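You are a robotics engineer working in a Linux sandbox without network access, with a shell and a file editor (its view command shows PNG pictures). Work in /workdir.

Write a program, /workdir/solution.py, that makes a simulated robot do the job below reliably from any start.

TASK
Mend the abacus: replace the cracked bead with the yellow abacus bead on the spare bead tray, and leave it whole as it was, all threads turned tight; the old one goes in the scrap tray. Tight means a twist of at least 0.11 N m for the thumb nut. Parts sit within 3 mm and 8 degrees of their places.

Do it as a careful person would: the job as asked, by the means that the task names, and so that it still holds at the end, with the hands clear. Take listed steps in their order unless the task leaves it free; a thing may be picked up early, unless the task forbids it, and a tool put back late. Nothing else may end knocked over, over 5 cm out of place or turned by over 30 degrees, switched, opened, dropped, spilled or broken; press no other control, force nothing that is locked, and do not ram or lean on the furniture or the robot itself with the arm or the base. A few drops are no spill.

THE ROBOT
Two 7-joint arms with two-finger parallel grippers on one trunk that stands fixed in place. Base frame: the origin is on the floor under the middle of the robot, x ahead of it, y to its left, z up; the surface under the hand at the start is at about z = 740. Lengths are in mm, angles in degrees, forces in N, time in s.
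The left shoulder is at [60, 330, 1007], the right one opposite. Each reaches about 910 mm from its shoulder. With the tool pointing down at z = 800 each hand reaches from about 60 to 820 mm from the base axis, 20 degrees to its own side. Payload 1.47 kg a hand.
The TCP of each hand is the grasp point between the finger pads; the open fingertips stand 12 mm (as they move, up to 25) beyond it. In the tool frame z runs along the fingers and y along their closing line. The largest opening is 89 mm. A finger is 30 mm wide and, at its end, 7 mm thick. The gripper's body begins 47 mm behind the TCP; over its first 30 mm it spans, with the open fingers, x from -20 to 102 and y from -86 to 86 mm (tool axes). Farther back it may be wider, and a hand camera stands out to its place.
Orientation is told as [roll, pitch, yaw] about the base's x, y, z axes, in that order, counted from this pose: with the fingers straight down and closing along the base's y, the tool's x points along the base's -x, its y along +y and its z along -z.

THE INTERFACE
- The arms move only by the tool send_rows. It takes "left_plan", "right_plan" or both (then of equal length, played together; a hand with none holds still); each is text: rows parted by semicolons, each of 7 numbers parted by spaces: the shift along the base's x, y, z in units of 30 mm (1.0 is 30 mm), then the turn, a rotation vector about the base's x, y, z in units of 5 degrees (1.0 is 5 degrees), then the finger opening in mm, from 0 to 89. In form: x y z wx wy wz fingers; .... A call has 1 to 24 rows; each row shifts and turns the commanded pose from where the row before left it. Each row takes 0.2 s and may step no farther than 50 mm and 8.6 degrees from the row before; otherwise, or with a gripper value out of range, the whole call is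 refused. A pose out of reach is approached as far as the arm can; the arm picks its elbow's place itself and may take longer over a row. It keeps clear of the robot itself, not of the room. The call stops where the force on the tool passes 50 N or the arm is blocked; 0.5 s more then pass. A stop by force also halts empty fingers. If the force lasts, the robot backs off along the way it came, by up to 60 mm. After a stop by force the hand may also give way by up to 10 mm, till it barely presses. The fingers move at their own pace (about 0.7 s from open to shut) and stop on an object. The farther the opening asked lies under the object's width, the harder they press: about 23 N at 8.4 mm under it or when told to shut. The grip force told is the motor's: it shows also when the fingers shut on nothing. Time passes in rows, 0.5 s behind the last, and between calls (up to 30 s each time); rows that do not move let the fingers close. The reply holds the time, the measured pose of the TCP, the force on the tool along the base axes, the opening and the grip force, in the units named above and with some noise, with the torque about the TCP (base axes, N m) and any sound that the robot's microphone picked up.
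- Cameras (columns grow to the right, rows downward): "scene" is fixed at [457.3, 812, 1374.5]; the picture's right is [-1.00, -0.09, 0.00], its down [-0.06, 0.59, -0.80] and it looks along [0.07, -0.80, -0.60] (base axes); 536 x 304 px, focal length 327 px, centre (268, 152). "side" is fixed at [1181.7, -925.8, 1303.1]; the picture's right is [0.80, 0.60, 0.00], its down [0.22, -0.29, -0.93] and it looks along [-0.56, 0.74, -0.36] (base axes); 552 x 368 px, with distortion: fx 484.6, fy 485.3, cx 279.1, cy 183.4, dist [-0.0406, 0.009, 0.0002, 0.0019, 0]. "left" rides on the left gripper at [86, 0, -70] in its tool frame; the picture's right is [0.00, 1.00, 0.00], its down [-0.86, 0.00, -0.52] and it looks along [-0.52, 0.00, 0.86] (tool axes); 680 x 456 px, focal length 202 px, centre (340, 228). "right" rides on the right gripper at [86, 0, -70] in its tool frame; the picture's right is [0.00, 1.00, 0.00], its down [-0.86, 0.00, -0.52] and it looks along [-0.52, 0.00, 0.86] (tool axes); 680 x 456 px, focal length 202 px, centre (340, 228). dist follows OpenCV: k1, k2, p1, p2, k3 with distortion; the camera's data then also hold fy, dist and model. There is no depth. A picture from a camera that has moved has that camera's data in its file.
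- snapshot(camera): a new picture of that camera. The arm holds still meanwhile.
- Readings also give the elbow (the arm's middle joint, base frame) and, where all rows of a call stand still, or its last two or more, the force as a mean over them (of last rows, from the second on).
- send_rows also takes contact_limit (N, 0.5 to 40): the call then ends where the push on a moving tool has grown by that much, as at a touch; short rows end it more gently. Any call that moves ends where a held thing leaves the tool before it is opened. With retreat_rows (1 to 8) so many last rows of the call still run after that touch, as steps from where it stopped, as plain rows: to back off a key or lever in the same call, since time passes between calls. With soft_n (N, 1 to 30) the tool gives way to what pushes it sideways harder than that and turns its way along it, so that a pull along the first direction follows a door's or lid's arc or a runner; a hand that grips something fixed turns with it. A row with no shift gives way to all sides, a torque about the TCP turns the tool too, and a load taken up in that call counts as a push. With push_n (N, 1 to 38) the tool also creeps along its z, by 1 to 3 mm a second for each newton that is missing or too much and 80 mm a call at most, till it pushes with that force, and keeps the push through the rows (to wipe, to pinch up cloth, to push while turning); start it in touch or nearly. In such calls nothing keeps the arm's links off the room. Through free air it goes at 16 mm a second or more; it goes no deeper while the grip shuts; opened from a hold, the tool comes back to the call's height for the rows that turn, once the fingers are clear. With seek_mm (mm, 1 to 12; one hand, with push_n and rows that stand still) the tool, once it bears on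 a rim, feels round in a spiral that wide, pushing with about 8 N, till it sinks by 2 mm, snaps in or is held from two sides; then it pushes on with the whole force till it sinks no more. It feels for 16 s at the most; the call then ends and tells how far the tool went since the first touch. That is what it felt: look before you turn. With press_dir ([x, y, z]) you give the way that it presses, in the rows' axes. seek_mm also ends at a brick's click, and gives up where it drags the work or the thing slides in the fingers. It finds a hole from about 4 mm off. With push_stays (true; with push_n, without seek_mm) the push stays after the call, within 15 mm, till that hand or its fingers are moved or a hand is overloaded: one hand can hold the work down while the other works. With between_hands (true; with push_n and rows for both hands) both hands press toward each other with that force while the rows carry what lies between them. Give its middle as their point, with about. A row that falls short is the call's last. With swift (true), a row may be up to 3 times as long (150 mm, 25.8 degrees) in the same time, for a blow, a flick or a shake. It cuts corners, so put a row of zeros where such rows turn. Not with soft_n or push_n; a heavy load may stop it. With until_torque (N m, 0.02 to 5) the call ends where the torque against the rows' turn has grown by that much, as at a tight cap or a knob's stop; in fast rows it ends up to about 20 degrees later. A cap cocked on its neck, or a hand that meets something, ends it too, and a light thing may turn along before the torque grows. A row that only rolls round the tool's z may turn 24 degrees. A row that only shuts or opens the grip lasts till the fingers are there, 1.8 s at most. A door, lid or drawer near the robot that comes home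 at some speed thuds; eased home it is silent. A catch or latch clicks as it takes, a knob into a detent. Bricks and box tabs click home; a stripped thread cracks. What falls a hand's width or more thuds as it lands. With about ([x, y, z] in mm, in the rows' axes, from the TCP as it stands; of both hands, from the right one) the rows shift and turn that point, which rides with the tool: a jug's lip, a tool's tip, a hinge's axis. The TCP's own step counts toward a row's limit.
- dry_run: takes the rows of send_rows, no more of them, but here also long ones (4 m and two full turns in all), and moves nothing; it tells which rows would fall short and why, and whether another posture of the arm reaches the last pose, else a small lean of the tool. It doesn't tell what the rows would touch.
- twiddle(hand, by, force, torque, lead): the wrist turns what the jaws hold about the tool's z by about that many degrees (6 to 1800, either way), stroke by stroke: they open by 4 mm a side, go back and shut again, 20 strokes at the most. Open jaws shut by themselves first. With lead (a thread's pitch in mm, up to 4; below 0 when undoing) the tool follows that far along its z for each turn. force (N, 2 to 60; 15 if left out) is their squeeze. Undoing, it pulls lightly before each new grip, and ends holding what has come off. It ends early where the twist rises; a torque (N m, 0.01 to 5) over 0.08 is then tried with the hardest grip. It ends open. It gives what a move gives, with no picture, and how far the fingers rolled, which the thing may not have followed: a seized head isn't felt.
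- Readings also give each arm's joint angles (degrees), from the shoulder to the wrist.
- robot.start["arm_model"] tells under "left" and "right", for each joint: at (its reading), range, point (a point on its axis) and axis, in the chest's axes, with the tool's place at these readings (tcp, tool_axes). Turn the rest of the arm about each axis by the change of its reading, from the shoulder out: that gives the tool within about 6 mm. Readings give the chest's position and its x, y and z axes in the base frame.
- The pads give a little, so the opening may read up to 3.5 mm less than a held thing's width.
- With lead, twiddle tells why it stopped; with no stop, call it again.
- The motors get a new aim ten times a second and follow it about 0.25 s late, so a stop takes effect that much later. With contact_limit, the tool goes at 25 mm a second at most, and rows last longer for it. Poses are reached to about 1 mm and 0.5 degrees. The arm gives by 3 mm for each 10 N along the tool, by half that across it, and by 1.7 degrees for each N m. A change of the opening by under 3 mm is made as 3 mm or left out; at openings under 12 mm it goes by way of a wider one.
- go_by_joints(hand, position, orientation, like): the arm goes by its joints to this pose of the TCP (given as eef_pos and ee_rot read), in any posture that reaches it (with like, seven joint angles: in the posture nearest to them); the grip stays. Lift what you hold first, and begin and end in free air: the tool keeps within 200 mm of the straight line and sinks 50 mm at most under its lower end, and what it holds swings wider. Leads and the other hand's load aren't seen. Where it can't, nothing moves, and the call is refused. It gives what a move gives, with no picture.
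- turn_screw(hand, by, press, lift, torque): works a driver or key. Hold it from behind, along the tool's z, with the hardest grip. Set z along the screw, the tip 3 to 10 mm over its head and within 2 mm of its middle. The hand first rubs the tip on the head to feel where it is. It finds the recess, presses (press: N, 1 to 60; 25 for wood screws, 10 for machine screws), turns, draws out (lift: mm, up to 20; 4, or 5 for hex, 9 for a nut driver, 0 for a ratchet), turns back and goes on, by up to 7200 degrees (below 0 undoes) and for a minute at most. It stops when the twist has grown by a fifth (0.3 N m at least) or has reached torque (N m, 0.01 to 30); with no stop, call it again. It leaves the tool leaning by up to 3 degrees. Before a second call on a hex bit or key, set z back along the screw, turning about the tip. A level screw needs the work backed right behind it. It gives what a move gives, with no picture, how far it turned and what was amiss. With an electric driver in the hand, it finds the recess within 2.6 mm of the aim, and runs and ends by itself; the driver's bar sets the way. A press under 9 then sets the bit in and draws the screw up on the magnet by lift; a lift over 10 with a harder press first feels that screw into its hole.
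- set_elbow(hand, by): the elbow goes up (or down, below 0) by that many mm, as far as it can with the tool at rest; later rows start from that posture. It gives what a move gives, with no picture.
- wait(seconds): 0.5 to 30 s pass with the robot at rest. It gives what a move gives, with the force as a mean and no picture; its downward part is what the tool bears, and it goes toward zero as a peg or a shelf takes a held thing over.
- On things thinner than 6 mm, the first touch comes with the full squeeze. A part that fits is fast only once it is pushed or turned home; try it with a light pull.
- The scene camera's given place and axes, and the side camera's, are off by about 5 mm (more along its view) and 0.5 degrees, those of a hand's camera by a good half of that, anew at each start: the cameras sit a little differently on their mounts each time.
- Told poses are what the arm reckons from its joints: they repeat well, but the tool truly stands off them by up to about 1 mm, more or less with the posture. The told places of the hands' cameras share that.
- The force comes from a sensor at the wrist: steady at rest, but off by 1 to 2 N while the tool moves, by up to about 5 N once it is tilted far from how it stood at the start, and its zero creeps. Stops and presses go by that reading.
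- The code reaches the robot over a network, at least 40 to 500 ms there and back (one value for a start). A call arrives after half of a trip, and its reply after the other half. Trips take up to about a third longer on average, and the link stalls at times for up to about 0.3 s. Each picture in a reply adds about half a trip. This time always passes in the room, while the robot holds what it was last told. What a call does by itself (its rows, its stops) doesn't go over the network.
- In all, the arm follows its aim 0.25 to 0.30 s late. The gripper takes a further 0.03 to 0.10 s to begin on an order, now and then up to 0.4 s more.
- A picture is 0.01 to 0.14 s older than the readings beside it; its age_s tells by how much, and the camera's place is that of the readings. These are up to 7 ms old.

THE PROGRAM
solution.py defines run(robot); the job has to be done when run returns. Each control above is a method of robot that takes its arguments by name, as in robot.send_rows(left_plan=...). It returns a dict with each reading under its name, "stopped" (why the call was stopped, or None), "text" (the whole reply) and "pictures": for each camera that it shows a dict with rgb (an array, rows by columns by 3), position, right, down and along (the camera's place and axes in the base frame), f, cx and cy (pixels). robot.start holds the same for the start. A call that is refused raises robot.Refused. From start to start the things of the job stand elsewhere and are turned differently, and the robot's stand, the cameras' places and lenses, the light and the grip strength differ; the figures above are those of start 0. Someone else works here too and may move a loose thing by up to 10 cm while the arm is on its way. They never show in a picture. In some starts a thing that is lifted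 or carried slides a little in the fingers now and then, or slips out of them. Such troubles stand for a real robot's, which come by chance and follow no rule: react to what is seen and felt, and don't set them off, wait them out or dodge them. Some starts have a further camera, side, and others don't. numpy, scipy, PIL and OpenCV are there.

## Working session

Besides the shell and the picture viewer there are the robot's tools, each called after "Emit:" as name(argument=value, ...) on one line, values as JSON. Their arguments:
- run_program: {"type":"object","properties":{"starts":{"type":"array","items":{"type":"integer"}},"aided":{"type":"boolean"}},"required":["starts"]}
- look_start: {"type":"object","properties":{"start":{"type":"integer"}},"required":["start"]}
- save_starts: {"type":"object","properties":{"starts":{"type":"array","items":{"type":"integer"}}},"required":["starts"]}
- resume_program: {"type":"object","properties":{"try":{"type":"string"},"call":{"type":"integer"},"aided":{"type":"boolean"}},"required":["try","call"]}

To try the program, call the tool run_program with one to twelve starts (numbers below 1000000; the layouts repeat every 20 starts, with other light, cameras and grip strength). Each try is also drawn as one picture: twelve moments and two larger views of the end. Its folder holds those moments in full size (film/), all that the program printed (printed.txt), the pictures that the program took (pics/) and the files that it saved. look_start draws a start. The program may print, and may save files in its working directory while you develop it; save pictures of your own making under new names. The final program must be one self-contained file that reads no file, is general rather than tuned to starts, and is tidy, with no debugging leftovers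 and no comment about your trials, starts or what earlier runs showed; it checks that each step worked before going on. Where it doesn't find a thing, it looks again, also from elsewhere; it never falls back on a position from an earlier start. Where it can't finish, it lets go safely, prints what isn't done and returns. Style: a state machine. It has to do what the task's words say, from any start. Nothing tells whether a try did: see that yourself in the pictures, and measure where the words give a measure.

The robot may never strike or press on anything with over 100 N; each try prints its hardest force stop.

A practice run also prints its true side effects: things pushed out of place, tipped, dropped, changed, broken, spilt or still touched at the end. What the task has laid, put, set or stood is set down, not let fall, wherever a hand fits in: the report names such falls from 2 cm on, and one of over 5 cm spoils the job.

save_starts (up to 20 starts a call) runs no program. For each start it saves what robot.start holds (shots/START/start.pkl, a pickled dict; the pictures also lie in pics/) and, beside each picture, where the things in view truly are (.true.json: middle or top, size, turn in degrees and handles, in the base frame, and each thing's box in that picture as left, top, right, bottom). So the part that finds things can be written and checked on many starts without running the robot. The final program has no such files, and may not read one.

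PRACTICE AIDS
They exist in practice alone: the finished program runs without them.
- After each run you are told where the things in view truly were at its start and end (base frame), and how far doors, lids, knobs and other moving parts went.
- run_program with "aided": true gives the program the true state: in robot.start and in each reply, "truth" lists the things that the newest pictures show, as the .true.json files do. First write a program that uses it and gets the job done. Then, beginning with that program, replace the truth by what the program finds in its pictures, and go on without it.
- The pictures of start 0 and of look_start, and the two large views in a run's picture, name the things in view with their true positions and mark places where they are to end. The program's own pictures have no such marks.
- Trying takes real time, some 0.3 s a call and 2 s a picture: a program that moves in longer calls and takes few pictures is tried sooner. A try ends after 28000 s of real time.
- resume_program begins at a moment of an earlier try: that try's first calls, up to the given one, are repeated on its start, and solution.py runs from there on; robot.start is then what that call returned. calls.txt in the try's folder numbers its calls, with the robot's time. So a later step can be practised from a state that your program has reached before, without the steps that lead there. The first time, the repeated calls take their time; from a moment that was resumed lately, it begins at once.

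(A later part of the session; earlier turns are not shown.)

Emit:
resume_program(try="036_start323", call=406, aided=false)

```text
start 323: the program ran to its end; ended at 927 s after 239 calls; force stops 0; side effects: none; picture: runs/041_start323/film.png
truly, at the start (base frame, mm): abacus base middle [720.0, 97.0, 830.0], turned -93.0 degrees; blue abacus bead middle [722.0, 147.0, 773.0], turned -93.0 degrees; blue abacus bead middle [722.0, 147.0, 791.0], turned -93.0 degrees; blue abacus bead middle [722.0, 147.0, 809.0], turned -93.0 degrees; blue abacus bead middle [722.0, 147.0, 827.0], turned -93.0 degrees; yellow abacus bead middle [720.0, 97.0, 773.0], turned -93.0 degrees; yellow abacus bead middle [720.0, 97.0, 791.0], turned -93.0 degrees; yellow abacus bead middle [720.0, 97.0, 809.0], turned -93.0 degrees; yellow abacus bead middle [593.0, 382.0, 753.0], turned -66.0 degrees; green abacus bead middle [717.0, 48.0, 773.0], turned -93.0 degrees; green abacus bead middle [717.0, 48.0, 791.0], turned -93.0 degrees; green abacus bead middle [717.0, 48.0, 809.0], turned -93.0 degrees; green abacus bead middle [717.0, 48.0, 827.0], turned -93.0 degrees; abacus beam middle [720.0, 97.0, 860.0], turned -93.0 degrees; red abacus bead middle [722.0, 147.0, 875.0], turned -93.0 degrees; red abacus bead middle [720.0, 97.0, 875.0], turned -93.0 degrees
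truly, at the end (base frame, mm): abacus base middle [726.0, 98.0, 830.0], turned -94.0 degrees; blue abacus bead middle [729.0, 148.0, 773.0], turned -94.0 degrees; blue abacus bead middle [729.0, 148.0, 791.0], turned -94.0 degrees; blue abacus bead middle [729.0, 148.0, 809.0], turned -94.0 degrees; blue abacus bead middle [729.0, 148.0, 827.0], turned -94.0 degrees; yellow abacus bead middle [726.0, 98.0, 773.0], turned -94.0 degrees; yellow abacus bead middle [726.0, 98.0, 791.0], turned -94.0 degrees; yellow abacus bead middle [726.0, 98.0, 809.0], turned -94.0 degrees; yellow abacus bead middle [726.0, 98.0, 827.0], turned -75.0 degrees; green abacus bead middle [722.0, 48.0, 773.0], turned -94.0 degrees; green abacus bead middle [722.0, 48.0, 791.0], turned -94.0 degrees; green abacus bead middle [722.0, 48.0, 809.0], turned -94.0 degrees; green abacus bead middle [722.0, 48.0, 827.0], turned -94.0 degrees; abacus beam middle [726.0, 98.0, 860.0], turned -94.0 degrees; red abacus bead middle [730.0, 148.0, 875.0], turned -95.0 degrees; red abacus bead middle [726.0, 98.0, 875.0], turned -94.0 degrees
[93] pick_up:thumb nut pick_up: the thumb nut is no longer there
[127] pick_up:thumb nut pick_up: the thumb nut is no longer there
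[239] check:thumb nut The abacus is mended: the spare bead is on, the nut is tight and the cracked bead is in the scrap tray.
calls 239 clock 927.4 wall 948
```

```bash
cd /workdir && cp /tmp/final_v14.py solution.py && grep -vE "refine top|refine thumb.*s0\.[45]" runs/041_start323/notes.txt | cut -c1-170
```

```text
[0 0s] == pick_up:top rail left wall 0
[2 563s] == shift_abacus: left wall 3
[6 569s]    measure_abacus True [684.  115.  739.7] -3.7 s0.86
[8 570s]    measure_abacus True [683.8 115.2 739.9] -3.6 s0.86
[10 574s]    feel False to [679.4 116.7 925.9] at [679.3 116.9 925.7] F[-0.3 -0.1 -0.3]
[11 574s]    measure_abacus True [683.8 115.1 740. ] -3.6 s0.83
[14 579s]    feel False to [719.4 116.7 935.9] at [719.6 117.  936. ] F[-0.3 -0.4 -6.1]
[15 582s]    feel True to [719.4 116.7 919.9] at [719.6 117.  925.8] F[ 0.  -0.2 -3.9]
[17 585s]    feel False to [719.4 116.7 950.8] at [719.2 117.3 951. ] F[-0.4  0.  -0.1]
[18 585s]    measure_abacus True [724.  116.1 739.9] -3.9 s0.84
[18 585s] == pick_up:top rail left wall 92
[27 597s]    feel False to [611.1  60.8 775. ] at [611.3  61.4 774.4] F[ 0.2 -0.1 -0.2]
[28 599s]    feel True to [611.1  60.8 760. ] at [611.3  61.1 763.6] F[-0.3 -0.3  0.1]
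[33 602s]    measure_held [ 0.6 -0.6 26.4] [-0.5  0.2  0. ] bite 11 s0.96
[33 602s] == park:top rail left wall 111
[36 605s]    measure_held [ 0.7 -0.5 26.6] [-0.4  0.2 -0. ] bite 11 s0.96
[39 610s]    feel False to [537.5  66.5 775.6] at [538.   66.5 775.5] F[ 0.   0.  -0.6]
[40 612s]    feel True to [537.5  66.5 752.6] at [538.4  65.6 765.7] F[-0.2 -0.2 -0.1]
[42 615s]    feel False to [537.4  66.2 787.7] at [537.6  66.2 787.8] F[ 0.3  0.  -0.2]
[43 616s] == shift_abacus:top rail left wall 130
[48 622s]    measure_abacus True [723.9 116.4 739.9] -4.0 s0.86
[50 624s]    measure_abacus True [723.7 116.  739.8] -3.9 s0.87
[52 627s]    feel False to [719.3 117.4 925.8] at [719.2 116.9 925.3] F[ 0.   0.  -0.1]
[53 627s]    measure_abacus True [724.2 116.2 739.7] -3.9 s0.84
[56 632s]    feel False to [687.3 133.4 935.8] at [687.1 132.9 934.8] F[ 0.1 -0.6 -6.3]
[57 634s]    feel True to [687.3 133.4 919.8] at [687.2 132.9 925.7] F[ 0.6 -1.2 -3.5]
[59 637s]    feel False to [687.3 133.4 950.7] at [686.9 133.5 950.8] F[-0.2  0.2 -0.1]
[60 637s]    measure_abacus True [694.2 131.8 739.5] -4.0 s0.90
[60 637s] == pick_up:top rail left wall 209
[69 651s]    feel False to [538.6  65.3 774.3] at [538.4  64.7 774.4] F[ 0.   0.  -0.1]
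[70 653s]    feel True to [538.6  65.3 759.3] at [539.   65.  763.4] F[ 0.2 -0.2  0.5]
[75 656s]    measure_held [-0.2 -0.1 26.2] [-0.1 -0.  -0.1] bite 11 s0.98
[75 656s] == put_on:top rail left wall 227
[79 660s]    measure_held [-0.1 -0.5 26.4] [-0.1 -0.  -0. ] bite 11 s0.98
[79 660s]    measure_abacus True [694.4 131.4 740.3] -4.2 s0.97
[82 663s]    measure_held [-0.  -0.1 26.6] [-0.1 -0.  -0. ] bite 11 s0.98
[84 667s]    feel False to [694.1 131.4 928.8] at [693.9 131.2 929.1] F[-0.1 -0.1 -0.5]
[85 669s]    feel True to [694.1 131.4 916.8] at [694.1 131.2 923.4] F[ 0.1 -0.1  0.1]
[85 669s]    lower_onto off -1.4411358174073712 F[ 0.1 -0.1  0.1]
[87 671s]    feel False to [694.1 131.2 945.3] at [693.8 131.1 945.4] F[ 0.1 -0.2 -0.6]
[90 673s]    measure_abacus True [694.3 131.4 739.4] -4.3 s0.95
[90 673s]    height_over_seat ('top rail', 0.0)
[90 673s] == pick_up:thumb nut left wall 269
[93 676s] PRINT pick_up: the thumb nut is no longer there
[93 676s] == recover:thumb nut left wall 273
[93 676s] == locate:thumb nut left wall 273
[100 689s] == pick_up:thumb nut left wall 286
[103 698s]    square_up SQUARE [37.  27.8 -1.3 62.6  0.6 89.5 -0.4]
[105 700s]    measure_abacus True [692.6 126.8 740. ] -4.4 s0.92
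[113 714s]    sight_scrap_tray [ 601.3 -204.3  740. ]
[113 714s]    calibrate_camera ('right', [-3.31, -1.36, 0.38, 0.29, 0.06, -0.2], array([693.6, 131.2, 740.3]))
[118 725s]    sight_scrap_tray [ 603.1 -195.8  740. ]
[120 728s]    sight_scrap_tray [ 601.3 -191.3  740. ]
[125 735s]    square_up SQUARE [ 23.7   5.2 -18.6  94.1   1.7  81.1  -1.4]
[127 739s] PRINT pick_up: the thumb nut is no longer there
[127 739s] == recover:thumb nut right wall 337
[127 739s] == locate:thumb nut right wall 337
[130 744s]    refine thumb nut [ 806.6 -553.   740. ] 167.1 s0.63
[130 744s]    refine thumb nut [ 828.2 -614.4  740. ] 167.1 s0.61
[136 758s]    refine thumb nut [693.4 426.1 740. ] 167.1 s1.00
[136 758s]    refine thumb nut [694.4 427.3 740. ] 159.8 s0.86
[136 758s]    refine thumb nut [696.9 429.4 740. ] 167.1 s0.77
[136 758s] == pick_up:thumb nut right wall 357
[139 770s]    square_up SQUARE [17.7 27.9 -0.5 62.4  0.  89.8  0.1]
[142 774s]    refine thumb nut [693.8 426.  740. ] 167.1 s1.00
[145 778s]    refine thumb nut [694.1 425.6 740. ] 167.1 s0.95
[145 778s]    refine thumb nut [694.  425.7 740. ] 167.1 s0.93
[147 782s]    feel False to [694.  425.7 780. ] at [693.8 425.7 779.5] F[-0.2 -0.2  0. ]
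[148 784s]    feel False to [694.  425.7 765. ] at [693.8 425.6 763.9] F[ 0.  -0.1 -0.4]
[150 785s]    refine thumb nut [694.6 425.6 740.1] 167.1 s0.84
[153 787s]    measure_held [ 0.7 -0.3 26.2] [ 0.1 -0.1 -0.1] bite 24 s0.93
[153 787s] == put_on:thumb nut left wall 379
[157 794s]    measure_held [ 0.7  0.  26.8] [ 0.1 -0.1 -0.1] bite 23 s0.89
[157 794s]    measure_abacus True [693.7 131.4 739.2] -4.1 s0.88
[160 797s]    measure_held [ 0.7  0.4 25.6] [ 0.1 -0.1 -0.1] bite 25 s0.98
[160 797s]    measure_abacus True [694.4 131.4 739.9] -4.2 s0.86
[162 799s]    feel False to [694.5 130.7 946. ] at [694.7 130.8 946.1] F[ 0.2 -0.2 -0.1]
[163 800s]    feel True to [694.5 130.7 934. ] at [694.5 130.7 945.7] F[-0.8 -0.2 -0.3]
[164 802s]    ease_down EASE at [694.4 130.8 945.7] rot [  0.1   0.  -47.6] F[-1.8 -0.2  5. ]
[165 803s]    feel True to [694.4 130.8 934. ] at [694.1 131.3 942.3] F[-0.5  0.4  0.2]
[165 803s]    lower_onto off 0.2563383564212245 F[-0.5  0.4  0.2]
[166 807s]    roll -300 False at [693.8 131.2 941.6] hd -168 F[ 0.  -0.5  1.5] Tz 0.03
[167 808s]    feel True to [693.8 131.2 949.6] at [693.8 131.2 941.6] F[ 0.4 -0.3 -0.7]
[167 808s]    nut_lifts LIFTS False undone 2040
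[169 811s]    feel False to [693.8 131.2 963.7] at [693.7 131.  964.2] F[ 0.  -0.3 -0.3]
[171 812s]    measure_abacus True [694.2 131.7 739.9] -3.9 s0.86
[171 812s]    height_over_seat ('thumb nut', -1.5)
[171 812s] == screw_down:thumb nut left wall 466
[174 821s]    measure_abacus True [694.4 131.5 739.8] -3.9 s0.86
[176 822s]    measure_abacus True [694.5 131.5 739.7] -4.0 s0.85
[178 825s]    feel False to [694.5 131.5 946.3] at [695.3 131.2 946.7] F[ 0.1  0.1 -0.3]
[179 825s]    measure_abacus True [694.6 131.5 739.5] -4.1 s0.84
[181 830s]    roll -300 False at [694.6 131.3 945.9] hd -167 F[-0.4 -0.7  1.7] Tz -0.01
[183 835s]    roll 300 False at [695.3 132.  946.8] hd 133 F[ 0.4 -0.4 -0.2] Tz 0.01
[185 840s]    roll -300 False at [694.5 131.2 945.1] hd -168 F[-1.9  0.2  2.8] Tz 0.03
[188 845s]    roll 300 False at [694.2 131.5 945.9] hd 133 F[-0.1 -0.5  0. ] Tz 0.00
[190 850s]    roll -300 False at [693.8 131.1 944.8] hd -168 F[-1.8 -1.   2.3] Tz 0.04
[193 855s]    roll 300 False at [694.  131.4 944.8] hd 133 F[ 0.1 -0.3 -0.1] Tz 0.01
[195 860s]    roll -300 False at [693.9 131.1 944.2] hd -168 F[-0.5 -0.1  2.6] Tz 0.03
[197 864s]    roll 300 False at [693.8 132.  943.1] hd 133 F[ 0.1  0.1 -0.4] Tz 0.01
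[199 869s]    roll -300 False at [693.8 131.2 942.3] hd -167 F[ 0.2 -0.5  2.3] Tz 0.00
[201 873s]    roll 300 False at [693.4 131.6 942.7] hd 133 F[ 0.  -0.2 -0.2] Tz 0.02
[203 880s]    roll -300 False at [693.4 131.2 942. ] hd -168 F[-0.3  0.3  3.5] Tz 0.02
[205 884s]    roll 300 False at [693.5 131.3 943.4] hd 133 F[-0.3 -0.4  0.2] Tz 0.02
[207 887s]    roll -300 True at [694.1 131.6 943. ] hd 71 F[ 0.5 -0.1  0.1] Tz -0.08
[209 889s]    roll -60 False at [694.4 131.4 941.9] hd 11 F[-0.1 -0.2 -0.5] Tz 0.01
[211 891s]    roll -2 False at [694.7 131.5 941.8] hd 9 F[ 1.  -1.1  2.7] Tz 0.16
[212 892s]    roll -2 False at [694.5 131.4 941.8] hd 7 F[ 1.7 -1.7  4. ] Tz 0.19
[213 892s]    roll -2 False at [694.8 131.4 941.8] hd 5 F[ 1.9 -1.4  3.7] Tz 0.21
[215 894s]    roll -2 False at [694.8 131.3 941.8] hd 4 F[ 0.8 -1.   4.4] Tz 0.24
[218 898s]    feel False to [694.8 131.3 963.8] at [694.3 131.5 959.3] F[-0.1 -0.1 -0.4]
[220 899s]    measure_abacus True [694.4 131.6 739.5] -4.0 s0.86
[220 899s]    height_over_seat ('thumb nut', 0.0)
[220 899s] == put_back:thumb nut left wall 867
[222 902s]    measure_abacus True [694.3 131.6 739.8] -3.9 s0.86
[224 903s]    measure_abacus True [693.8 131.4 739.3] -3.9 s0.88
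[226 906s]    feel False to [689.4 132.8 951.3] at [689.1 132.4 949.8] F[ 0.  -0.4  0. ]
[227 906s]    measure_abacus True [694.1 131.4 739.4] -3.9 s0.84
[230 912s]    feel False to [720.2  99.2 961.3] at [720.4  99.7 960. ] F[-0.6 -0.6 -6.9]
[231 914s]    feel True to [720.2  99.2 945.3] at [720.  100.  950.2] F[ 0.5 -0.6 -4. ]
[233 917s]    feel False to [720.2  99.2 975.2] at [720.1  99.2 975.4] F[-0.1 -0.3 -0.3]
[234 917s]    measure_abacus True [725.8  98.7 739.6] -4.0 s0.87
[234 917s] == check:thumb nut left wall 940
[237 921s]    sight_scrap_tray [ 599.3 -196.4  740. ]
[237 921s]    refine cracked bead [ 597.6 -194.7  744. ] -135.0 s0.96
[239 927s] PRINT The abacus is mended: the spare bead is on, the nut is tight and the cracked bead is in the scrap tray.
```

View /workdir/runs/041_start323/film.png

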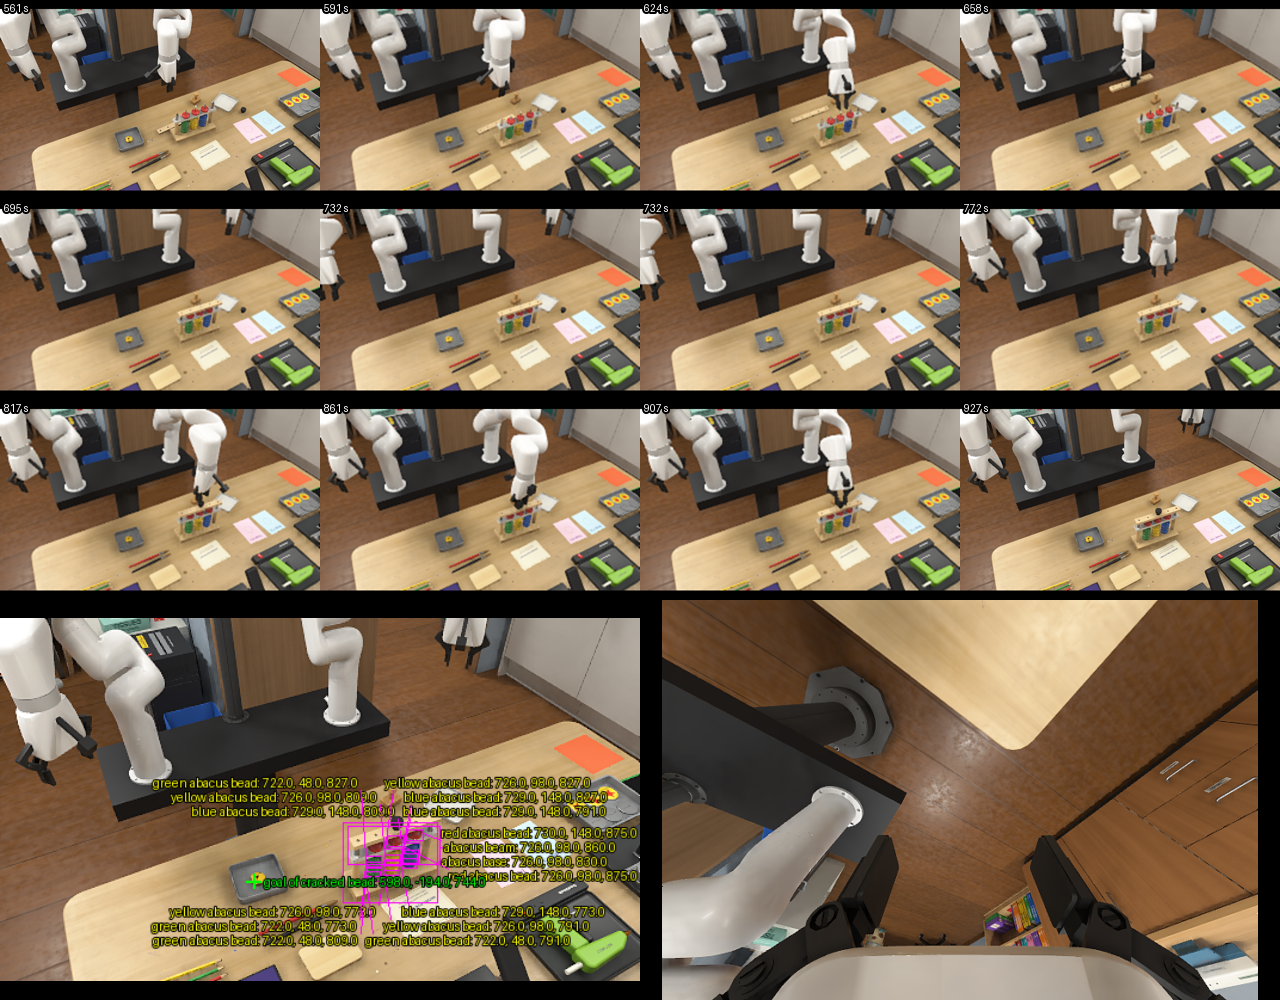

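```bash
cd /workdir && cat src/[a-y]_*.py > solution.py && md5sum solution.py /tmp/final_v14.py && python3 tidy.py && tail -4 solution.py && ls runs | grep -E "start4[2-9]" ; df -h /workdir | tail -1; cat endsheet.py | cut -c1-220
```

```text
3447480cba5667a2710538ea9ea6d693  solution.py
3447480cba5667a2710538ea9ea6d693  /tmp/final_v14.py
lines 2058 long [] trailing []
never read []
undefined []
words []


def run(robot):
    Job(robot).run()
011_start42
011_start43
011_start44
011_start46
011_start47
012_start42
012_start43
012_start44
012_start46
012_start47
/dev/vda        252G  3.4G   78G   5% /
import sys, glob, pickle, numpy as np
from PIL import Image, ImageDraw
ims=[]
for d in sorted(glob.glob(f'runs/{sys.argv[1]}_start*')):
    f=sorted(glob.glob(d+'/film/*.png'))[-1]
    im=Image.open(f).convert('RGB'); w,h=im.size
    im=im.resize((536,int(h*536/w)))
    ImageDraw.Draw(im).text((4,4),d.split('/')[-1],fill=(255,255,0)); ims.append(im)
H=max(i.size[1] for i in ims)
S=Image.new('RGB',(536*3,H*((len(ims)+2)//3)))
for k,i in enumerate(ims): S.paste(i,(k%3*536,k//3*H))
S.save('v/end_%s.png'%sys.argv[1]); print(S.size)
```

Emit:
run_program(starts=[421,423,424,425,427,429,432,433,434,435,436,438], aided=false)

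```text
start 421: the program ran to its end; ended at 836 s after 517 calls; force stops 0; side effects: none; picture: runs/042_start421/film.png
truly, at the start (base frame, mm): abacus base middle [586.0, 15.0, 830.0], turned -63.0 degrees; blue abacus bead middle [564.0, 59.0, 773.0], turned -63.0 degrees; blue abacus bead middle [564.0, 59.0, 791.0], turned -63.0 degrees; blue abacus bead middle [564.0, 59.0, 809.0], turned -63.0 degrees; blue abacus bead middle [564.0, 59.0, 827.0], turned -63.0 degrees; yellow abacus bead middle [586.0, 15.0, 773.0], turned -63.0 degrees; yellow abacus bead middle [586.0, 15.0, 791.0], turned -63.0 degrees; yellow abacus bead middle [586.0, 15.0, 809.0], turned -63.0 degrees; yellow abacus bead middle [644.0, 393.0, 753.0], turned -80.0 degrees; green abacus bead middle [609.0, -30.0, 773.0], turned -63.0 degrees; green abacus bead middle [609.0, -30.0, 791.0], turned -63.0 degrees; green abacus bead middle [609.0, -30.0, 809.0], turned -63.0 degrees; green abacus bead middle [609.0, -30.0, 827.0], turned -63.0 degrees; abacus beam middle [586.0, 15.0, 860.0], turned -63.0 degrees; red abacus bead middle [564.0, 59.0, 875.0], turned -63.0 degrees; red abacus bead middle [586.0, 15.0, 875.0], turned -63.0 degrees
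truly, at the end (base frame, mm): abacus base middle [583.0, 13.0, 830.0], turned -67.0 degrees; blue abacus bead middle [563.0, 59.0, 773.0], turned -67.0 degrees; blue abacus bead middle [563.0, 59.0, 791.0], turned -67.0 degrees; blue abacus bead middle [563.0, 59.0, 809.0], turned -67.0 degrees; blue abacus bead middle [563.0, 59.0, 827.0], turned -67.0 degrees; yellow abacus bead middle [583.0, 13.0, 773.0], turned -67.0 degrees; yellow abacus bead middle [583.0, 13.0, 791.0], turned -67.0 degrees; yellow abacus bead middle [583.0, 13.0, 809.0], turned -67.0 degrees; yellow abacus bead middle [583.0, 13.0, 827.0], turned -50.0 degrees; green abacus bead middle [602.0, -33.0, 773.0], turned -67.0 degrees; green abacus bead middle [602.0, -33.0, 791.0], turned -67.0 degrees; green abacus bead middle [602.0, -33.0, 809.0], turned -67.0 degrees; green abacus bead middle [602.0, -33.0, 827.0], turned -67.0 degrees; abacus beam middle [582.0, 13.0, 860.0], turned -67.0 degrees; red abacus bead middle [563.0, 60.0, 875.0], turned -67.0 degrees; red abacus bead middle [582.0, 13.0, 875.0], turned -67.0 degrees
The abacus is mended: the spare bead is on, the nut is tight and the cracked bead is in the scrap tray.

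start 423: the program ran to its end; ended at 858 s after 568 calls; force stops 0; side effects: none; picture: runs/042_start423/film.png
truly, at the start (base frame, mm): abacus base middle [720.0, 97.0, 830.0], turned -93.0 degrees; blue abacus bead middle [722.0, 147.0, 773.0], turned -93.0 degrees; blue abacus bead middle [722.0, 147.0, 791.0], turned -93.0 degrees; blue abacus bead middle [722.0, 147.0, 809.0], turned -93.0 degrees; blue abacus bead middle [722.0, 147.0, 827.0], turned -93.0 degrees; yellow abacus bead middle [720.0, 97.0, 773.0], turned -93.0 degrees; yellow abacus bead middle [720.0, 97.0, 791.0], turned -93.0 degrees; yellow abacus bead middle [720.0, 97.0, 809.0], turned -93.0 degrees; yellow abacus bead middle [594.0, 382.0, 753.0], turned -66.0 degrees; green abacus bead middle [717.0, 47.0, 773.0], turned -93.0 degrees; green abacus bead middle [717.0, 47.0, 791.0], turned -93.0 degrees; green abacus bead middle [717.0, 47.0, 809.0], turned -93.0 degrees; green abacus bead middle [717.0, 47.0, 827.0], turned -93.0 degrees; abacus beam middle [720.0, 97.0, 860.0], turned -93.0 degrees; red abacus bead middle [722.0, 147.0, 875.0], turned -93.0 degrees; red abacus bead middle [720.0, 97.0, 875.0], turned -93.0 degrees
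truly, at the end (base frame, mm): abacus base middle [714.0, 98.0, 830.0], turned -97.0 degrees; blue abacus bead middle [720.0, 148.0, 773.0], turned -97.0 degrees; blue abacus bead middle [720.0, 148.0, 791.0], turned -97.0 degrees; blue abacus bead middle [720.0, 148.0, 809.0], turned -97.0 degrees; blue abacus bead middle [720.0, 148.0, 827.0], turned -97.0 degrees; yellow abacus bead middle [714.0, 98.0, 773.0], turned -97.0 degrees; yellow abacus bead middle [714.0, 98.0, 791.0], turned -97.0 degrees; yellow abacus bead middle [714.0, 98.0, 809.0], turned -97.0 degrees; yellow abacus bead middle [714.0, 98.0, 827.0], turned -75.0 degrees; green abacus bead middle [708.0, 48.0, 773.0], turned -97.0 degrees; green abacus bead middle [708.0, 48.0, 791.0], turned -97.0 degrees; green abacus bead middle [708.0, 48.0, 809.0], turned -97.0 degrees; green abacus bead middle [708.0, 48.0, 827.0], turned -97.0 degrees; abacus beam middle [714.0, 99.0, 860.0], turned -97.0 degrees; red abacus bead middle [720.0, 148.0, 875.0], turned -97.0 degrees; red abacus bead middle [714.0, 99.0, 875.0], turned -98.0 degrees
pick_up: the part slipped out of the fingers
pick_up: the part slipped out of the fingers
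The abacus is mended: the spare bead is on, the nut is tight and the cracked bead is in the scrap tray.

start 424: the program ran to its end; ended at 956 s after 508 calls; force stops 0; side effects: none; picture: runs/042_start424/film.png
truly, at the start (base frame, mm): abacus base middle [548.0, 178.0, 830.0], turned -107.0 degrees; blue abacus bead middle [563.0, 226.0, 773.0], turned -107.0 degrees; blue abacus bead middle [563.0, 226.0, 791.0], turned -107.0 degrees; blue abacus bead middle [563.0, 226.0, 809.0], turned -107.0 degrees; blue abacus bead middle [563.0, 226.0, 827.0], turned -107.0 degrees; yellow abacus bead middle [548.0, 178.0, 773.0], turned -107.0 degrees; yellow abacus bead middle [548.0, 178.0, 791.0], turned -107.0 degrees; yellow abacus bead middle [548.0, 178.0, 809.0], turned -107.0 degrees; yellow abacus bead middle [490.0, 375.0, 753.0], turned -90.0 degrees; green abacus bead middle [534.0, 130.0, 773.0], turned -107.0 degrees; green abacus bead middle [534.0, 130.0, 791.0], turned -107.0 degrees; green abacus bead middle [534.0, 130.0, 809.0], turned -107.0 degrees; green abacus bead middle [534.0, 130.0, 827.0], turned -107.0 degrees; abacus beam middle [548.0, 178.0, 860.0], turned -107.0 degrees; red abacus bead middle [563.0, 226.0, 875.0], turned -107.0 degrees; red abacus bead middle [548.0, 178.0, 875.0], turned -107.0 degrees
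truly, at the end (base frame, mm): abacus base middle [547.0, 178.0, 830.0], turned -107.0 degrees; blue abacus bead middle [562.0, 226.0, 773.0], turned -107.0 degrees; blue abacus bead middle [562.0, 226.0, 791.0], turned -107.0 degrees; blue abacus bead middle [562.0, 226.0, 809.0], turned -107.0 degrees; blue abacus bead middle [562.0, 227.0, 827.0], turned -107.0 degrees; yellow abacus bead middle [547.0, 178.0, 773.0], turned -107.0 degrees; yellow abacus bead middle [547.0, 178.0, 791.0], turned -107.0 degrees; yellow abacus bead middle [547.0, 178.0, 809.0], turned -107.0 degrees; yellow abacus bead middle [547.0, 179.0, 827.0], turned -108.0 degrees; green abacus bead middle [532.0, 131.0, 773.0], turned -107.0 degrees; green abacus bead middle [532.0, 131.0, 791.0], turned -107.0 degrees; green abacus bead middle [532.0, 131.0, 809.0], turned -107.0 degrees; green abacus bead middle [532.0, 131.0, 827.0], turned -107.0 degrees; abacus beam middle [548.0, 178.0, 860.0], turned -107.0 degrees; red abacus bead middle [562.0, 226.0, 875.0], turned -107.0 degrees; red abacus bead middle [547.0, 179.0, 875.0], turned -107.0 degrees
The abacus is mended: the spare bead is on, the nut is tight and the cracked bead is in the scrap tray.

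start 425: the program ran to its end; ended at 888 s after 499 calls; force stops 0; side effects: none; picture: runs/042_start425/film.png
truly, at the start (base frame, mm): abacus base middle [647.0, 55.0, 830.0], turned -124.0 degrees; blue abacus bead middle [674.0, 96.0, 773.0], turned -124.0 degrees; blue abacus bead middle [674.0, 96.0, 791.0], turned -124.0 degrees; blue abacus bead middle [674.0, 96.0, 809.0], turned -124.0 degrees; blue abacus bead middle [674.0, 96.0, 827.0], turned -124.0 degrees; yellow abacus bead middle [647.0, 55.0, 773.0], turned -124.0 degrees; yellow abacus bead middle [647.0, 55.0, 791.0], turned -124.0 degrees; yellow abacus bead middle [647.0, 55.0, 809.0], turned -124.0 degrees; yellow abacus bead middle [691.0, 388.0, 753.0], turned -120.0 degrees; green abacus bead middle [619.0, 13.0, 773.0], turned -124.0 degrees; green abacus bead middle [619.0, 13.0, 791.0], turned -124.0 degrees; green abacus bead middle [619.0, 13.0, 809.0], turned -124.0 degrees; green abacus bead middle [619.0, 13.0, 827.0], turned -124.0 degrees; abacus beam middle [647.0, 55.0, 860.0], turned -124.0 degrees; red abacus bead middle [674.0, 96.0, 875.0], turned -124.0 degrees; red abacus bead middle [647.0, 55.0, 875.0], turned -124.0 degrees
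truly, at the end (base frame, mm): abacus base middle [646.0, 55.0, 830.0], turned -124.0 degrees; blue abacus bead middle [674.0, 96.0, 773.0], turned -124.0 degrees; blue abacus bead middle [674.0, 96.0, 791.0], turned -124.0 degrees; blue abacus bead middle [674.0, 96.0, 809.0], turned -124.0 degrees; blue abacus bead middle [674.0, 96.0, 827.0], turned -122.0 degrees; yellow abacus bead middle [646.0, 55.0, 773.0], turned -124.0 degrees; yellow abacus bead middle [646.0, 55.0, 791.0], turned -123.0 degrees; yellow abacus bead middle [646.0, 55.0, 809.0], turned -123.0 degrees; yellow abacus bead middle [646.0, 54.0, 827.0], turned -154.0 degrees; green abacus bead middle [619.0, 13.0, 773.0], turned -123.0 degrees; green abacus bead middle [619.0, 13.0, 791.0], turned -123.0 degrees; green abacus bead middle [619.0, 13.0, 809.0], turned -123.0 degrees; green abacus bead middle [619.0, 13.0, 827.0], turned -123.0 degrees; abacus beam middle [646.0, 55.0, 860.0], turned -123.0 degrees; red abacus bead middle [673.0, 96.0, 875.0], turned -123.0 degrees; red abacus bead middle [646.0, 55.0, 875.0], turned -124.0 degrees
The abacus is mended: the spare bead is on, the nut is tight and the cracked bead is in the scrap tray.

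start 427: the program ran to its end; ended at 762 s after 505 calls; force stops 0; side effects: none; picture: runs/042_start427/film.png
truly, at the start (base frame, mm): abacus base middle [545.0, -53.0, 830.0], turned -157.0 degrees; blue abacus bead middle [591.0, -34.0, 773.0], turned -157.0 degrees; blue abacus bead middle [591.0, -34.0, 791.0], turned -157.0 degrees; blue abacus bead middle [591.0, -34.0, 809.0], turned -157.0 degrees; blue abacus bead middle [591.0, -34.0, 827.0], turned -157.0 degrees; yellow abacus bead middle [545.0, -53.0, 773.0], turned -157.0 degrees; yellow abacus bead middle [545.0, -53.0, 791.0], turned -157.0 degrees; yellow abacus bead middle [545.0, -53.0, 809.0], turned -157.0 degrees; yellow abacus bead middle [585.0, 300.0, 753.0], turned -76.0 degrees; green abacus bead middle [498.0, -72.0, 773.0], turned -157.0 degrees; green abacus bead middle [498.0, -72.0, 791.0], turned -157.0 degrees; green abacus bead middle [498.0, -72.0, 809.0], turned -157.0 degrees; green abacus bead middle [498.0, -72.0, 827.0], turned -157.0 degrees; abacus beam middle [545.0, -53.0, 860.0], turned -157.0 degrees; red abacus bead middle [591.0, -34.0, 875.0], turned -157.0 degrees; red abacus bead middle [545.0, -53.0, 875.0], turned -157.0 degrees
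truly, at the end (base frame, mm): abacus base middle [544.0, -53.0, 830.0], turned -157.0 degrees; blue abacus bead middle [590.0, -34.0, 773.0], turned -157.0 degrees; blue abacus bead middle [590.0, -34.0, 791.0], turned -157.0 degrees; blue abacus bead middle [590.0, -34.0, 809.0], turned -157.0 degrees; blue abacus bead middle [590.0, -34.0, 827.0], turned -157.0 degrees; yellow abacus bead middle [544.0, -53.0, 773.0], turned -157.0 degrees; yellow abacus bead middle [544.0, -53.0, 791.0], turned -157.0 degrees; yellow abacus bead middle [544.0, -53.0, 809.0], turned -157.0 degrees; yellow abacus bead middle [544.0, -53.0, 827.0], turned -140.0 degrees; green abacus bead middle [499.0, -73.0, 773.0], turned -157.0 degrees; green abacus bead middle [499.0, -73.0, 791.0], turned -157.0 degrees; green abacus bead middle [499.0, -73.0, 809.0], turned -157.0 degrees; green abacus bead middle [498.0, -73.0, 827.0], turned -157.0 degrees; abacus beam middle [545.0, -54.0, 860.0], turned -157.0 degrees; red abacus bead middle [590.0, -34.0, 875.0], turned -157.0 degrees; red abacus bead middle [545.0, -54.0, 875.0], turned -156.0 degrees
The abacus is mended: the spare bead is on, the nut is tight and the cracked bead is in the scrap tray.

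start 429: the program ran to its end; ended at 871 s after 517 calls; force stops 0; side effects: none; picture: runs/042_start429/film.png
truly, at the start (base frame, mm): abacus base middle [543.0, 162.0, 830.0], turned -77.0 degrees; blue abacus bead middle [532.0, 211.0, 773.0], turned -77.0 degrees; blue abacus bead middle [532.0, 211.0, 791.0], turned -77.0 degrees; blue abacus bead middle [532.0, 211.0, 809.0], turned -77.0 degrees; blue abacus bead middle [532.0, 211.0, 827.0], turned -77.0 degrees; yellow abacus bead middle [543.0, 162.0, 773.0], turned -77.0 degrees; yellow abacus bead middle [543.0, 162.0, 791.0], turned -77.0 degrees; yellow abacus bead middle [543.0, 162.0, 809.0], turned -77.0 degrees; yellow abacus bead middle [522.0, 423.0, 753.0], turned -52.0 degrees; green abacus bead middle [554.0, 114.0, 773.0], turned -77.0 degrees; green abacus bead middle [554.0, 114.0, 791.0], turned -77.0 degrees; green abacus bead middle [554.0, 114.0, 809.0], turned -77.0 degrees; green abacus bead middle [554.0, 114.0, 827.0], turned -77.0 degrees; abacus beam middle [543.0, 162.0, 860.0], turned -77.0 degrees; red abacus bead middle [532.0, 211.0, 875.0], turned -77.0 degrees; red abacus bead middle [543.0, 162.0, 875.0], turned -77.0 degrees
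truly, at the end (base frame, mm): abacus base middle [540.0, 161.0, 830.0], turned -79.0 degrees; blue abacus bead middle [531.0, 211.0, 773.0], turned -79.0 degrees; blue abacus bead middle [531.0, 211.0, 791.0], turned -79.0 degrees; blue abacus bead middle [531.0, 211.0, 809.0], turned -79.0 degrees; blue abacus bead middle [531.0, 211.0, 827.0], turned -79.0 degrees; yellow abacus bead middle [540.0, 161.0, 773.0], turned -79.0 degrees; yellow abacus bead middle [540.0, 161.0, 791.0], turned -79.0 degrees; yellow abacus bead middle [540.0, 161.0, 809.0], turned -79.0 degrees; yellow abacus bead middle [541.0, 162.0, 827.0], turned -59.0 degrees; green abacus bead middle [550.0, 112.0, 773.0], turned -79.0 degrees; green abacus bead middle [550.0, 112.0, 791.0], turned -79.0 degrees; green abacus bead middle [550.0, 112.0, 809.0], turned -79.0 degrees; green abacus bead middle [550.0, 112.0, 827.0], turned -79.0 degrees; abacus beam middle [540.0, 161.0, 860.0], turned -79.0 degrees; red abacus bead middle [531.0, 210.0, 875.0], turned -78.0 degrees; red abacus bead middle [541.0, 161.0, 875.0], turned -79.0 degrees
pick_up: the part slipped out of the fingers
The abacus is mended: the spare bead is on, the nut is tight and the cracked bead is in the scrap tray.

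start 432: the program ran to its end; ended at 801 s after 528 calls; force stops 0; side effects: none; picture: runs/042_start432/film.png
truly, at the start (base frame, mm): abacus base middle [593.0, -35.0, 830.0], turned -110.0 degrees; blue abacus bead middle [610.0, 12.0, 773.0], turned -110.0 degrees; blue abacus bead middle [610.0, 12.0, 791.0], turned -110.0 degrees; blue abacus bead middle [610.0, 12.0, 809.0], turned -110.0 degrees; blue abacus bead middle [610.0, 12.0, 827.0], turned -110.0 degrees; yellow abacus bead middle [593.0, -35.0, 773.0], turned -110.0 degrees; yellow abacus bead middle [593.0, -35.0, 791.0], turned -110.0 degrees; yellow abacus bead middle [593.0, -35.0, 809.0], turned -110.0 degrees; yellow abacus bead middle [575.0, 329.0, 753.0], turned -85.0 degrees; green abacus bead middle [576.0, -82.0, 773.0], turned -110.0 degrees; green abacus bead middle [576.0, -82.0, 791.0], turned -110.0 degrees; green abacus bead middle [576.0, -82.0, 809.0], turned -110.0 degrees; green abacus bead middle [576.0, -82.0, 827.0], turned -110.0 degrees; abacus beam middle [593.0, -35.0, 860.0], turned -110.0 degrees; red abacus bead middle [610.0, 12.0, 875.0], turned -110.0 degrees; red abacus bead middle [593.0, -35.0, 875.0], turned -110.0 degrees
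truly, at the end (base frame, mm): abacus base middle [592.0, -35.0, 830.0], turned -111.0 degrees; blue abacus bead middle [609.0, 12.0, 773.0], turned -111.0 degrees; blue abacus bead middle [609.0, 12.0, 791.0], turned -111.0 degrees; blue abacus bead middle [609.0, 12.0, 809.0], turned -111.0 degrees; blue abacus bead middle [610.0, 12.0, 827.0], turned -111.0 degrees; yellow abacus bead middle [592.0, -35.0, 773.0], turned -111.0 degrees; yellow abacus bead middle [592.0, -35.0, 791.0], turned -111.0 degrees; yellow abacus bead middle [592.0, -35.0, 809.0], turned -111.0 degrees; yellow abacus bead middle [591.0, -35.0, 827.0], turned -151.0 degrees; green abacus bead middle [574.0, -82.0, 773.0], turned -111.0 degrees; green abacus bead middle [574.0, -82.0, 791.0], turned -111.0 degrees; green abacus bead middle [574.0, -82.0, 809.0], turned -111.0 degrees; green abacus bead middle [574.0, -82.0, 827.0], turned -111.0 degrees; abacus beam middle [592.0, -35.0, 860.0], turned -111.0 degrees; red abacus bead middle [610.0, 12.0, 875.0], turned -112.0 degrees; red abacus bead middle [592.0, -35.0, 875.0], turned -112.0 degrees
The abacus is mended: the spare bead is on, the nut is tight and the cracked bead is in the scrap tray.

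start 433: the program ran to its end; ended at 836 s after 565 calls; force stops 0; side effects: none; picture: runs/042_start433/film.png
truly, at the start (base frame, mm): abacus base middle [627.0, -65.0, 830.0], turned -62.0 degrees; blue abacus bead middle [603.0, -21.0, 773.0], turned -62.0 degrees; blue abacus bead middle [603.0, -21.0, 791.0], turned -62.0 degrees; blue abacus bead middle [603.0, -21.0, 809.0], turned -62.0 degrees; blue abacus bead middle [603.0, -21.0, 827.0], turned -62.0 degrees; yellow abacus bead middle [627.0, -65.0, 773.0], turned -62.0 degrees; yellow abacus bead middle [627.0, -65.0, 791.0], turned -62.0 degrees; yellow abacus bead middle [627.0, -65.0, 809.0], turned -62.0 degrees; yellow abacus bead middle [700.0, 299.0, 753.0], turned -97.0 degrees; green abacus bead middle [650.0, -109.0, 773.0], turned -62.0 degrees; green abacus bead middle [650.0, -109.0, 791.0], turned -62.0 degrees; green abacus bead middle [650.0, -109.0, 809.0], turned -62.0 degrees; green abacus bead middle [650.0, -109.0, 827.0], turned -62.0 degrees; abacus beam middle [627.0, -65.0, 860.0], turned -62.0 degrees; red abacus bead middle [603.0, -21.0, 875.0], turned -62.0 degrees; red abacus bead middle [627.0, -65.0, 875.0], turned -62.0 degrees
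truly, at the end (base frame, mm): abacus base middle [626.0, -65.0, 830.0], turned -62.0 degrees; blue abacus bead middle [603.0, -20.0, 773.0], turned -62.0 degrees; blue abacus bead middle [603.0, -20.0, 791.0], turned -62.0 degrees; blue abacus bead middle [603.0, -20.0, 809.0], turned -62.0 degrees; blue abacus bead middle [603.0, -20.0, 827.0], turned -62.0 degrees; yellow abacus bead middle [626.0, -65.0, 773.0], turned -62.0 degrees; yellow abacus bead middle [626.0, -65.0, 791.0], turned -62.0 degrees; yellow abacus bead middle [626.0, -65.0, 809.0], turned -62.0 degrees; yellow abacus bead middle [626.0, -65.0, 827.0], turned -69.0 degrees; green abacus bead middle [650.0, -109.0, 773.0], turned -62.0 degrees; green abacus bead middle [650.0, -109.0, 791.0], turned -62.0 degrees; green abacus bead middle [650.0, -109.0, 809.0], turned -62.0 degrees; green abacus bead middle [650.0, -109.0, 827.0], turned -62.0 degrees; abacus beam middle [627.0, -65.0, 860.0], turned -62.0 degrees; red abacus bead middle [603.0, -21.0, 875.0], turned -62.0 degrees; red abacus bead middle [627.0, -65.0, 875.0], turned -62.0 degrees
put_on: the part slipped out of the fingers
pick_up: the part slipped out of the fingers
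The abacus is mended: the spare bead is on, the nut is tight and the cracked bead is in the scrap tray.

start 434: the program ran to its end; ended at 748 s after 506 calls; force stops 0; side effects: none; picture: runs/042_start434/film.png
truly, at the start (base frame, mm): abacus base middle [405.0, -131.0, 830.0], turned -49.0 degrees; blue abacus bead middle [373.0, -93.0, 773.0], turned -49.0 degrees; blue abacus bead middle [373.0, -93.0, 791.0], turned -49.0 degrees; blue abacus bead middle [373.0, -93.0, 809.0], turned -49.0 degrees; blue abacus bead middle [373.0, -93.0, 827.0], turned -49.0 degrees; yellow abacus bead middle [405.0, -131.0, 773.0], turned -49.0 degrees; yellow abacus bead middle [405.0, -131.0, 791.0], turned -49.0 degrees; yellow abacus bead middle [405.0, -131.0, 809.0], turned -49.0 degrees; yellow abacus bead middle [497.0, 243.0, 753.0], turned -111.0 degrees; green abacus bead middle [438.0, -168.0, 773.0], turned -49.0 degrees; green abacus bead middle [438.0, -168.0, 791.0], turned -49.0 degrees; green abacus bead middle [438.0, -168.0, 809.0], turned -49.0 degrees; green abacus bead middle [438.0, -168.0, 827.0], turned -49.0 degrees; abacus beam middle [405.0, -131.0, 860.0], turned -49.0 degrees; red abacus bead middle [373.0, -93.0, 875.0], turned -49.0 degrees; red abacus bead middle [405.0, -131.0, 875.0], turned -49.0 degrees
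truly, at the end (base frame, mm): abacus base middle [403.0, -132.0, 830.0], turned -51.0 degrees; blue abacus bead middle [371.0, -93.0, 773.0], turned -51.0 degrees; blue abacus bead middle [371.0, -93.0, 791.0], turned -51.0 degrees; blue abacus bead middle [371.0, -93.0, 809.0], turned -51.0 degrees; blue abacus bead middle [371.0, -93.0, 827.0], turned -50.0 degrees; yellow abacus bead middle [403.0, -132.0, 773.0], turned -51.0 degrees; yellow abacus bead middle [403.0, -132.0, 791.0], turned -51.0 degrees; yellow abacus bead middle [403.0, -132.0, 809.0], turned -51.0 degrees; yellow abacus bead middle [403.0, -132.0, 827.0], turned 122.0 degrees; green abacus bead middle [435.0, -170.0, 773.0], turned -51.0 degrees; green abacus bead middle [435.0, -170.0, 791.0], turned -51.0 degrees; green abacus bead middle [435.0, -171.0, 809.0], turned -51.0 degrees; green abacus bead middle [435.0, -171.0, 827.0], turned -51.0 degrees; abacus beam middle [404.0, -132.0, 860.0], turned -51.0 degrees; red abacus bead middle [371.0, -92.0, 875.0], turned -51.0 degrees; red abacus bead middle [403.0, -131.0, 875.0], turned -51.0 degrees
The abacus is mended: the spare bead is on, the nut is tight and the cracked bead is in the scrap tray.

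start 435: the program ran to its end; ended at 772 s after 530 calls; force stops 0; side effects: none; picture: runs/042_start435/film.png
truly, at the start (base frame, mm): abacus base middle [626.0, -78.0, 830.0], turned -104.0 degrees; blue abacus bead middle [638.0, -30.0, 773.0], turned -104.0 degrees; blue abacus bead middle [638.0, -30.0, 791.0], turned -104.0 degrees; blue abacus bead middle [638.0, -30.0, 809.0], turned -104.0 degrees; blue abacus bead middle [638.0, -30.0, 827.0], turned -104.0 degrees; yellow abacus bead middle [626.0, -78.0, 773.0], turned -104.0 degrees; yellow abacus bead middle [626.0, -78.0, 791.0], turned -104.0 degrees; yellow abacus bead middle [626.0, -78.0, 809.0], turned -104.0 degrees; yellow abacus bead middle [653.0, 146.0, 753.0], turned -95.0 degrees; green abacus bead middle [614.0, -127.0, 773.0], turned -104.0 degrees; green abacus bead middle [614.0, -127.0, 791.0], turned -104.0 degrees; green abacus bead middle [614.0, -127.0, 809.0], turned -104.0 degrees; green abacus bead middle [614.0, -127.0, 827.0], turned -104.0 degrees; abacus beam middle [626.0, -78.0, 860.0], turned -104.0 degrees; red abacus bead middle [638.0, -30.0, 875.0], turned -104.0 degrees; red abacus bead middle [626.0, -78.0, 875.0], turned -104.0 degrees
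truly, at the end (base frame, mm): abacus base middle [625.0, -79.0, 830.0], turned -103.0 degrees; blue abacus bead middle [636.0, -30.0, 773.0], turned -103.0 degrees; blue abacus bead middle [636.0, -30.0, 791.0], turned -103.0 degrees; blue abacus bead middle [636.0, -30.0, 809.0], turned -103.0 degrees; blue abacus bead middle [636.0, -30.0, 827.0], turned -103.0 degrees; yellow abacus bead middle [625.0, -79.0, 773.0], turned -103.0 degrees; yellow abacus bead middle [625.0, -79.0, 791.0], turned -103.0 degrees; yellow abacus bead middle [625.0, -79.0, 809.0], turned -103.0 degrees; yellow abacus bead middle [624.0, -79.0, 827.0], turned -122.0 degrees; green abacus bead middle [613.0, -128.0, 773.0], turned -103.0 degrees; green abacus bead middle [613.0, -128.0, 791.0], turned -103.0 degrees; green abacus bead middle [613.0, -128.0, 809.0], turned -103.0 degrees; green abacus bead middle [613.0, -128.0, 827.0], turned -103.0 degrees; abacus beam middle [625.0, -79.0, 860.0], turned -104.0 degrees; red abacus bead middle [637.0, -30.0, 875.0], turned -103.0 degrees; red abacus bead middle [625.0, -79.0, 875.0], turned -104.0 degrees
The abacus is mended: the spare bead is on, the nut is tight and the cracked bead is in the scrap tray.

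start 436: the program ran to its end; ended at 894 s after 514 calls; force stops 0; side effects: none; picture: runs/042_start436/film.png
truly, at the start (base frame, mm): abacus base middle [438.0, -2.0, 830.0], turned -69.0 degrees; blue abacus bead middle [420.0, 45.0, 773.0], turned -69.0 degrees; blue abacus bead middle [420.0, 45.0, 791.0], turned -69.0 degrees; blue abacus bead middle [420.0, 45.0, 809.0], turned -69.0 degrees; blue abacus bead middle [420.0, 45.0, 827.0], turned -69.0 degrees; yellow abacus bead middle [438.0, -2.0, 773.0], turned -69.0 degrees; yellow abacus bead middle [438.0, -2.0, 791.0], turned -69.0 degrees; yellow abacus bead middle [438.0, -2.0, 809.0], turned -69.0 degrees; yellow abacus bead middle [461.0, 339.0, 753.0], turned -105.0 degrees; green abacus bead middle [456.0, -48.0, 773.0], turned -69.0 degrees; green abacus bead middle [456.0, -48.0, 791.0], turned -69.0 degrees; green abacus bead middle [456.0, -48.0, 809.0], turned -69.0 degrees; green abacus bead middle [456.0, -48.0, 827.0], turned -69.0 degrees; abacus beam middle [438.0, -2.0, 860.0], turned -69.0 degrees; red abacus bead middle [420.0, 45.0, 875.0], turned -69.0 degrees; red abacus bead middle [438.0, -2.0, 875.0], turned -69.0 degrees
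truly, at the end (base frame, mm): abacus base middle [432.0, -3.0, 830.0], turned -74.0 degrees; blue abacus bead middle [418.0, 45.0, 773.0], turned -74.0 degrees; blue abacus bead middle [418.0, 45.0, 791.0], turned -74.0 degrees; blue abacus bead middle [418.0, 45.0, 809.0], turned -74.0 degrees; blue abacus bead middle [418.0, 45.0, 827.0], turned -74.0 degrees; yellow abacus bead middle [432.0, -3.0, 773.0], turned -74.0 degrees; yellow abacus bead middle [432.0, -3.0, 791.0], turned -74.0 degrees; yellow abacus bead middle [432.0, -3.0, 809.0], turned -74.0 degrees; yellow abacus bead middle [432.0, -3.0, 827.0], turned -90.0 degrees; green abacus bead middle [446.0, -51.0, 773.0], turned -74.0 degrees; green abacus bead middle [445.0, -51.0, 791.0], turned -74.0 degrees; green abacus bead middle [446.0, -51.0, 809.0], turned -74.0 degrees; green abacus bead middle [446.0, -51.0, 827.0], turned -73.0 degrees; abacus beam middle [432.0, -3.0, 860.0], turned -74.0 degrees; red abacus bead middle [418.0, 45.0, 875.0], turned -74.0 degrees; red abacus bead middle [432.0, -4.0, 875.0], turned -74.0 degrees
The abacus is mended: the spare bead is on, the nut is tight and the cracked bead is in the scrap tray.

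start 438: the program ran to its end; ended at 863 s after 540 calls; force stops 0; side effects: none; picture: runs/042_start438/film.png
truly, at the start (base frame, mm): abacus base middle [439.0, -134.0, 830.0], turned -57.0 degrees; blue abacus bead middle [412.0, -92.0, 773.0], turned -57.0 degrees; blue abacus bead middle [412.0, -92.0, 791.0], turned -57.0 degrees; blue abacus bead middle [412.0, -92.0, 809.0], turned -57.0 degrees; blue abacus bead middle [412.0, -92.0, 827.0], turned -57.0 degrees; yellow abacus bead middle [439.0, -134.0, 773.0], turned -57.0 degrees; yellow abacus bead middle [439.0, -134.0, 791.0], turned -57.0 degrees; yellow abacus bead middle [439.0, -134.0, 809.0], turned -57.0 degrees; yellow abacus bead middle [444.0, 282.0, 753.0], turned -96.0 degrees; green abacus bead middle [466.0, -176.0, 773.0], turned -57.0 degrees; green abacus bead middle [466.0, -176.0, 791.0], turned -57.0 degrees; green abacus bead middle [466.0, -176.0, 809.0], turned -57.0 degrees; green abacus bead middle [466.0, -176.0, 827.0], turned -57.0 degrees; abacus beam middle [439.0, -134.0, 860.0], turned -57.0 degrees; red abacus bead middle [412.0, -92.0, 875.0], turned -57.0 degrees; red abacus bead middle [439.0, -134.0, 875.0], turned -57.0 degrees
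truly, at the end (base frame, mm): abacus base middle [440.0, -132.0, 830.0], turned -55.0 degrees; blue abacus bead middle [411.0, -91.0, 773.0], turned -55.0 degrees; blue abacus bead middle [411.0, -91.0, 791.0], turned -55.0 degrees; blue abacus bead middle [411.0, -91.0, 809.0], turned -55.0 degrees; blue abacus bead middle [411.0, -90.0, 827.0], turned -54.0 degrees; yellow abacus bead middle [440.0, -132.0, 773.0], turned -55.0 degrees; yellow abacus bead middle [440.0, -132.0, 791.0], turned -55.0 degrees; yellow abacus bead middle [440.0, -132.0, 809.0], turned -55.0 degrees; yellow abacus bead middle [440.0, -131.0, 827.0], turned -120.0 degrees; green abacus bead middle [468.0, -173.0, 773.0], turned -55.0 degrees; green abacus bead middle [468.0, -173.0, 791.0], turned -55.0 degrees; green abacus bead middle [468.0, -173.0, 809.0], turned -55.0 degrees; green abacus bead middle [468.0, -173.0, 827.0], turned -55.0 degrees; abacus beam middle [440.0, -132.0, 860.0], turned -55.0 degrees; red abacus bead middle [412.0, -91.0, 875.0], turned -55.0 degrees; red abacus bead middle [440.0, -132.0, 875.0], turned -55.0 degrees
pick_up: the spare bead has moved
The abacus is mended: the spare bead is on, the nut is tight and the cracked bead is in the scrap tray.
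```

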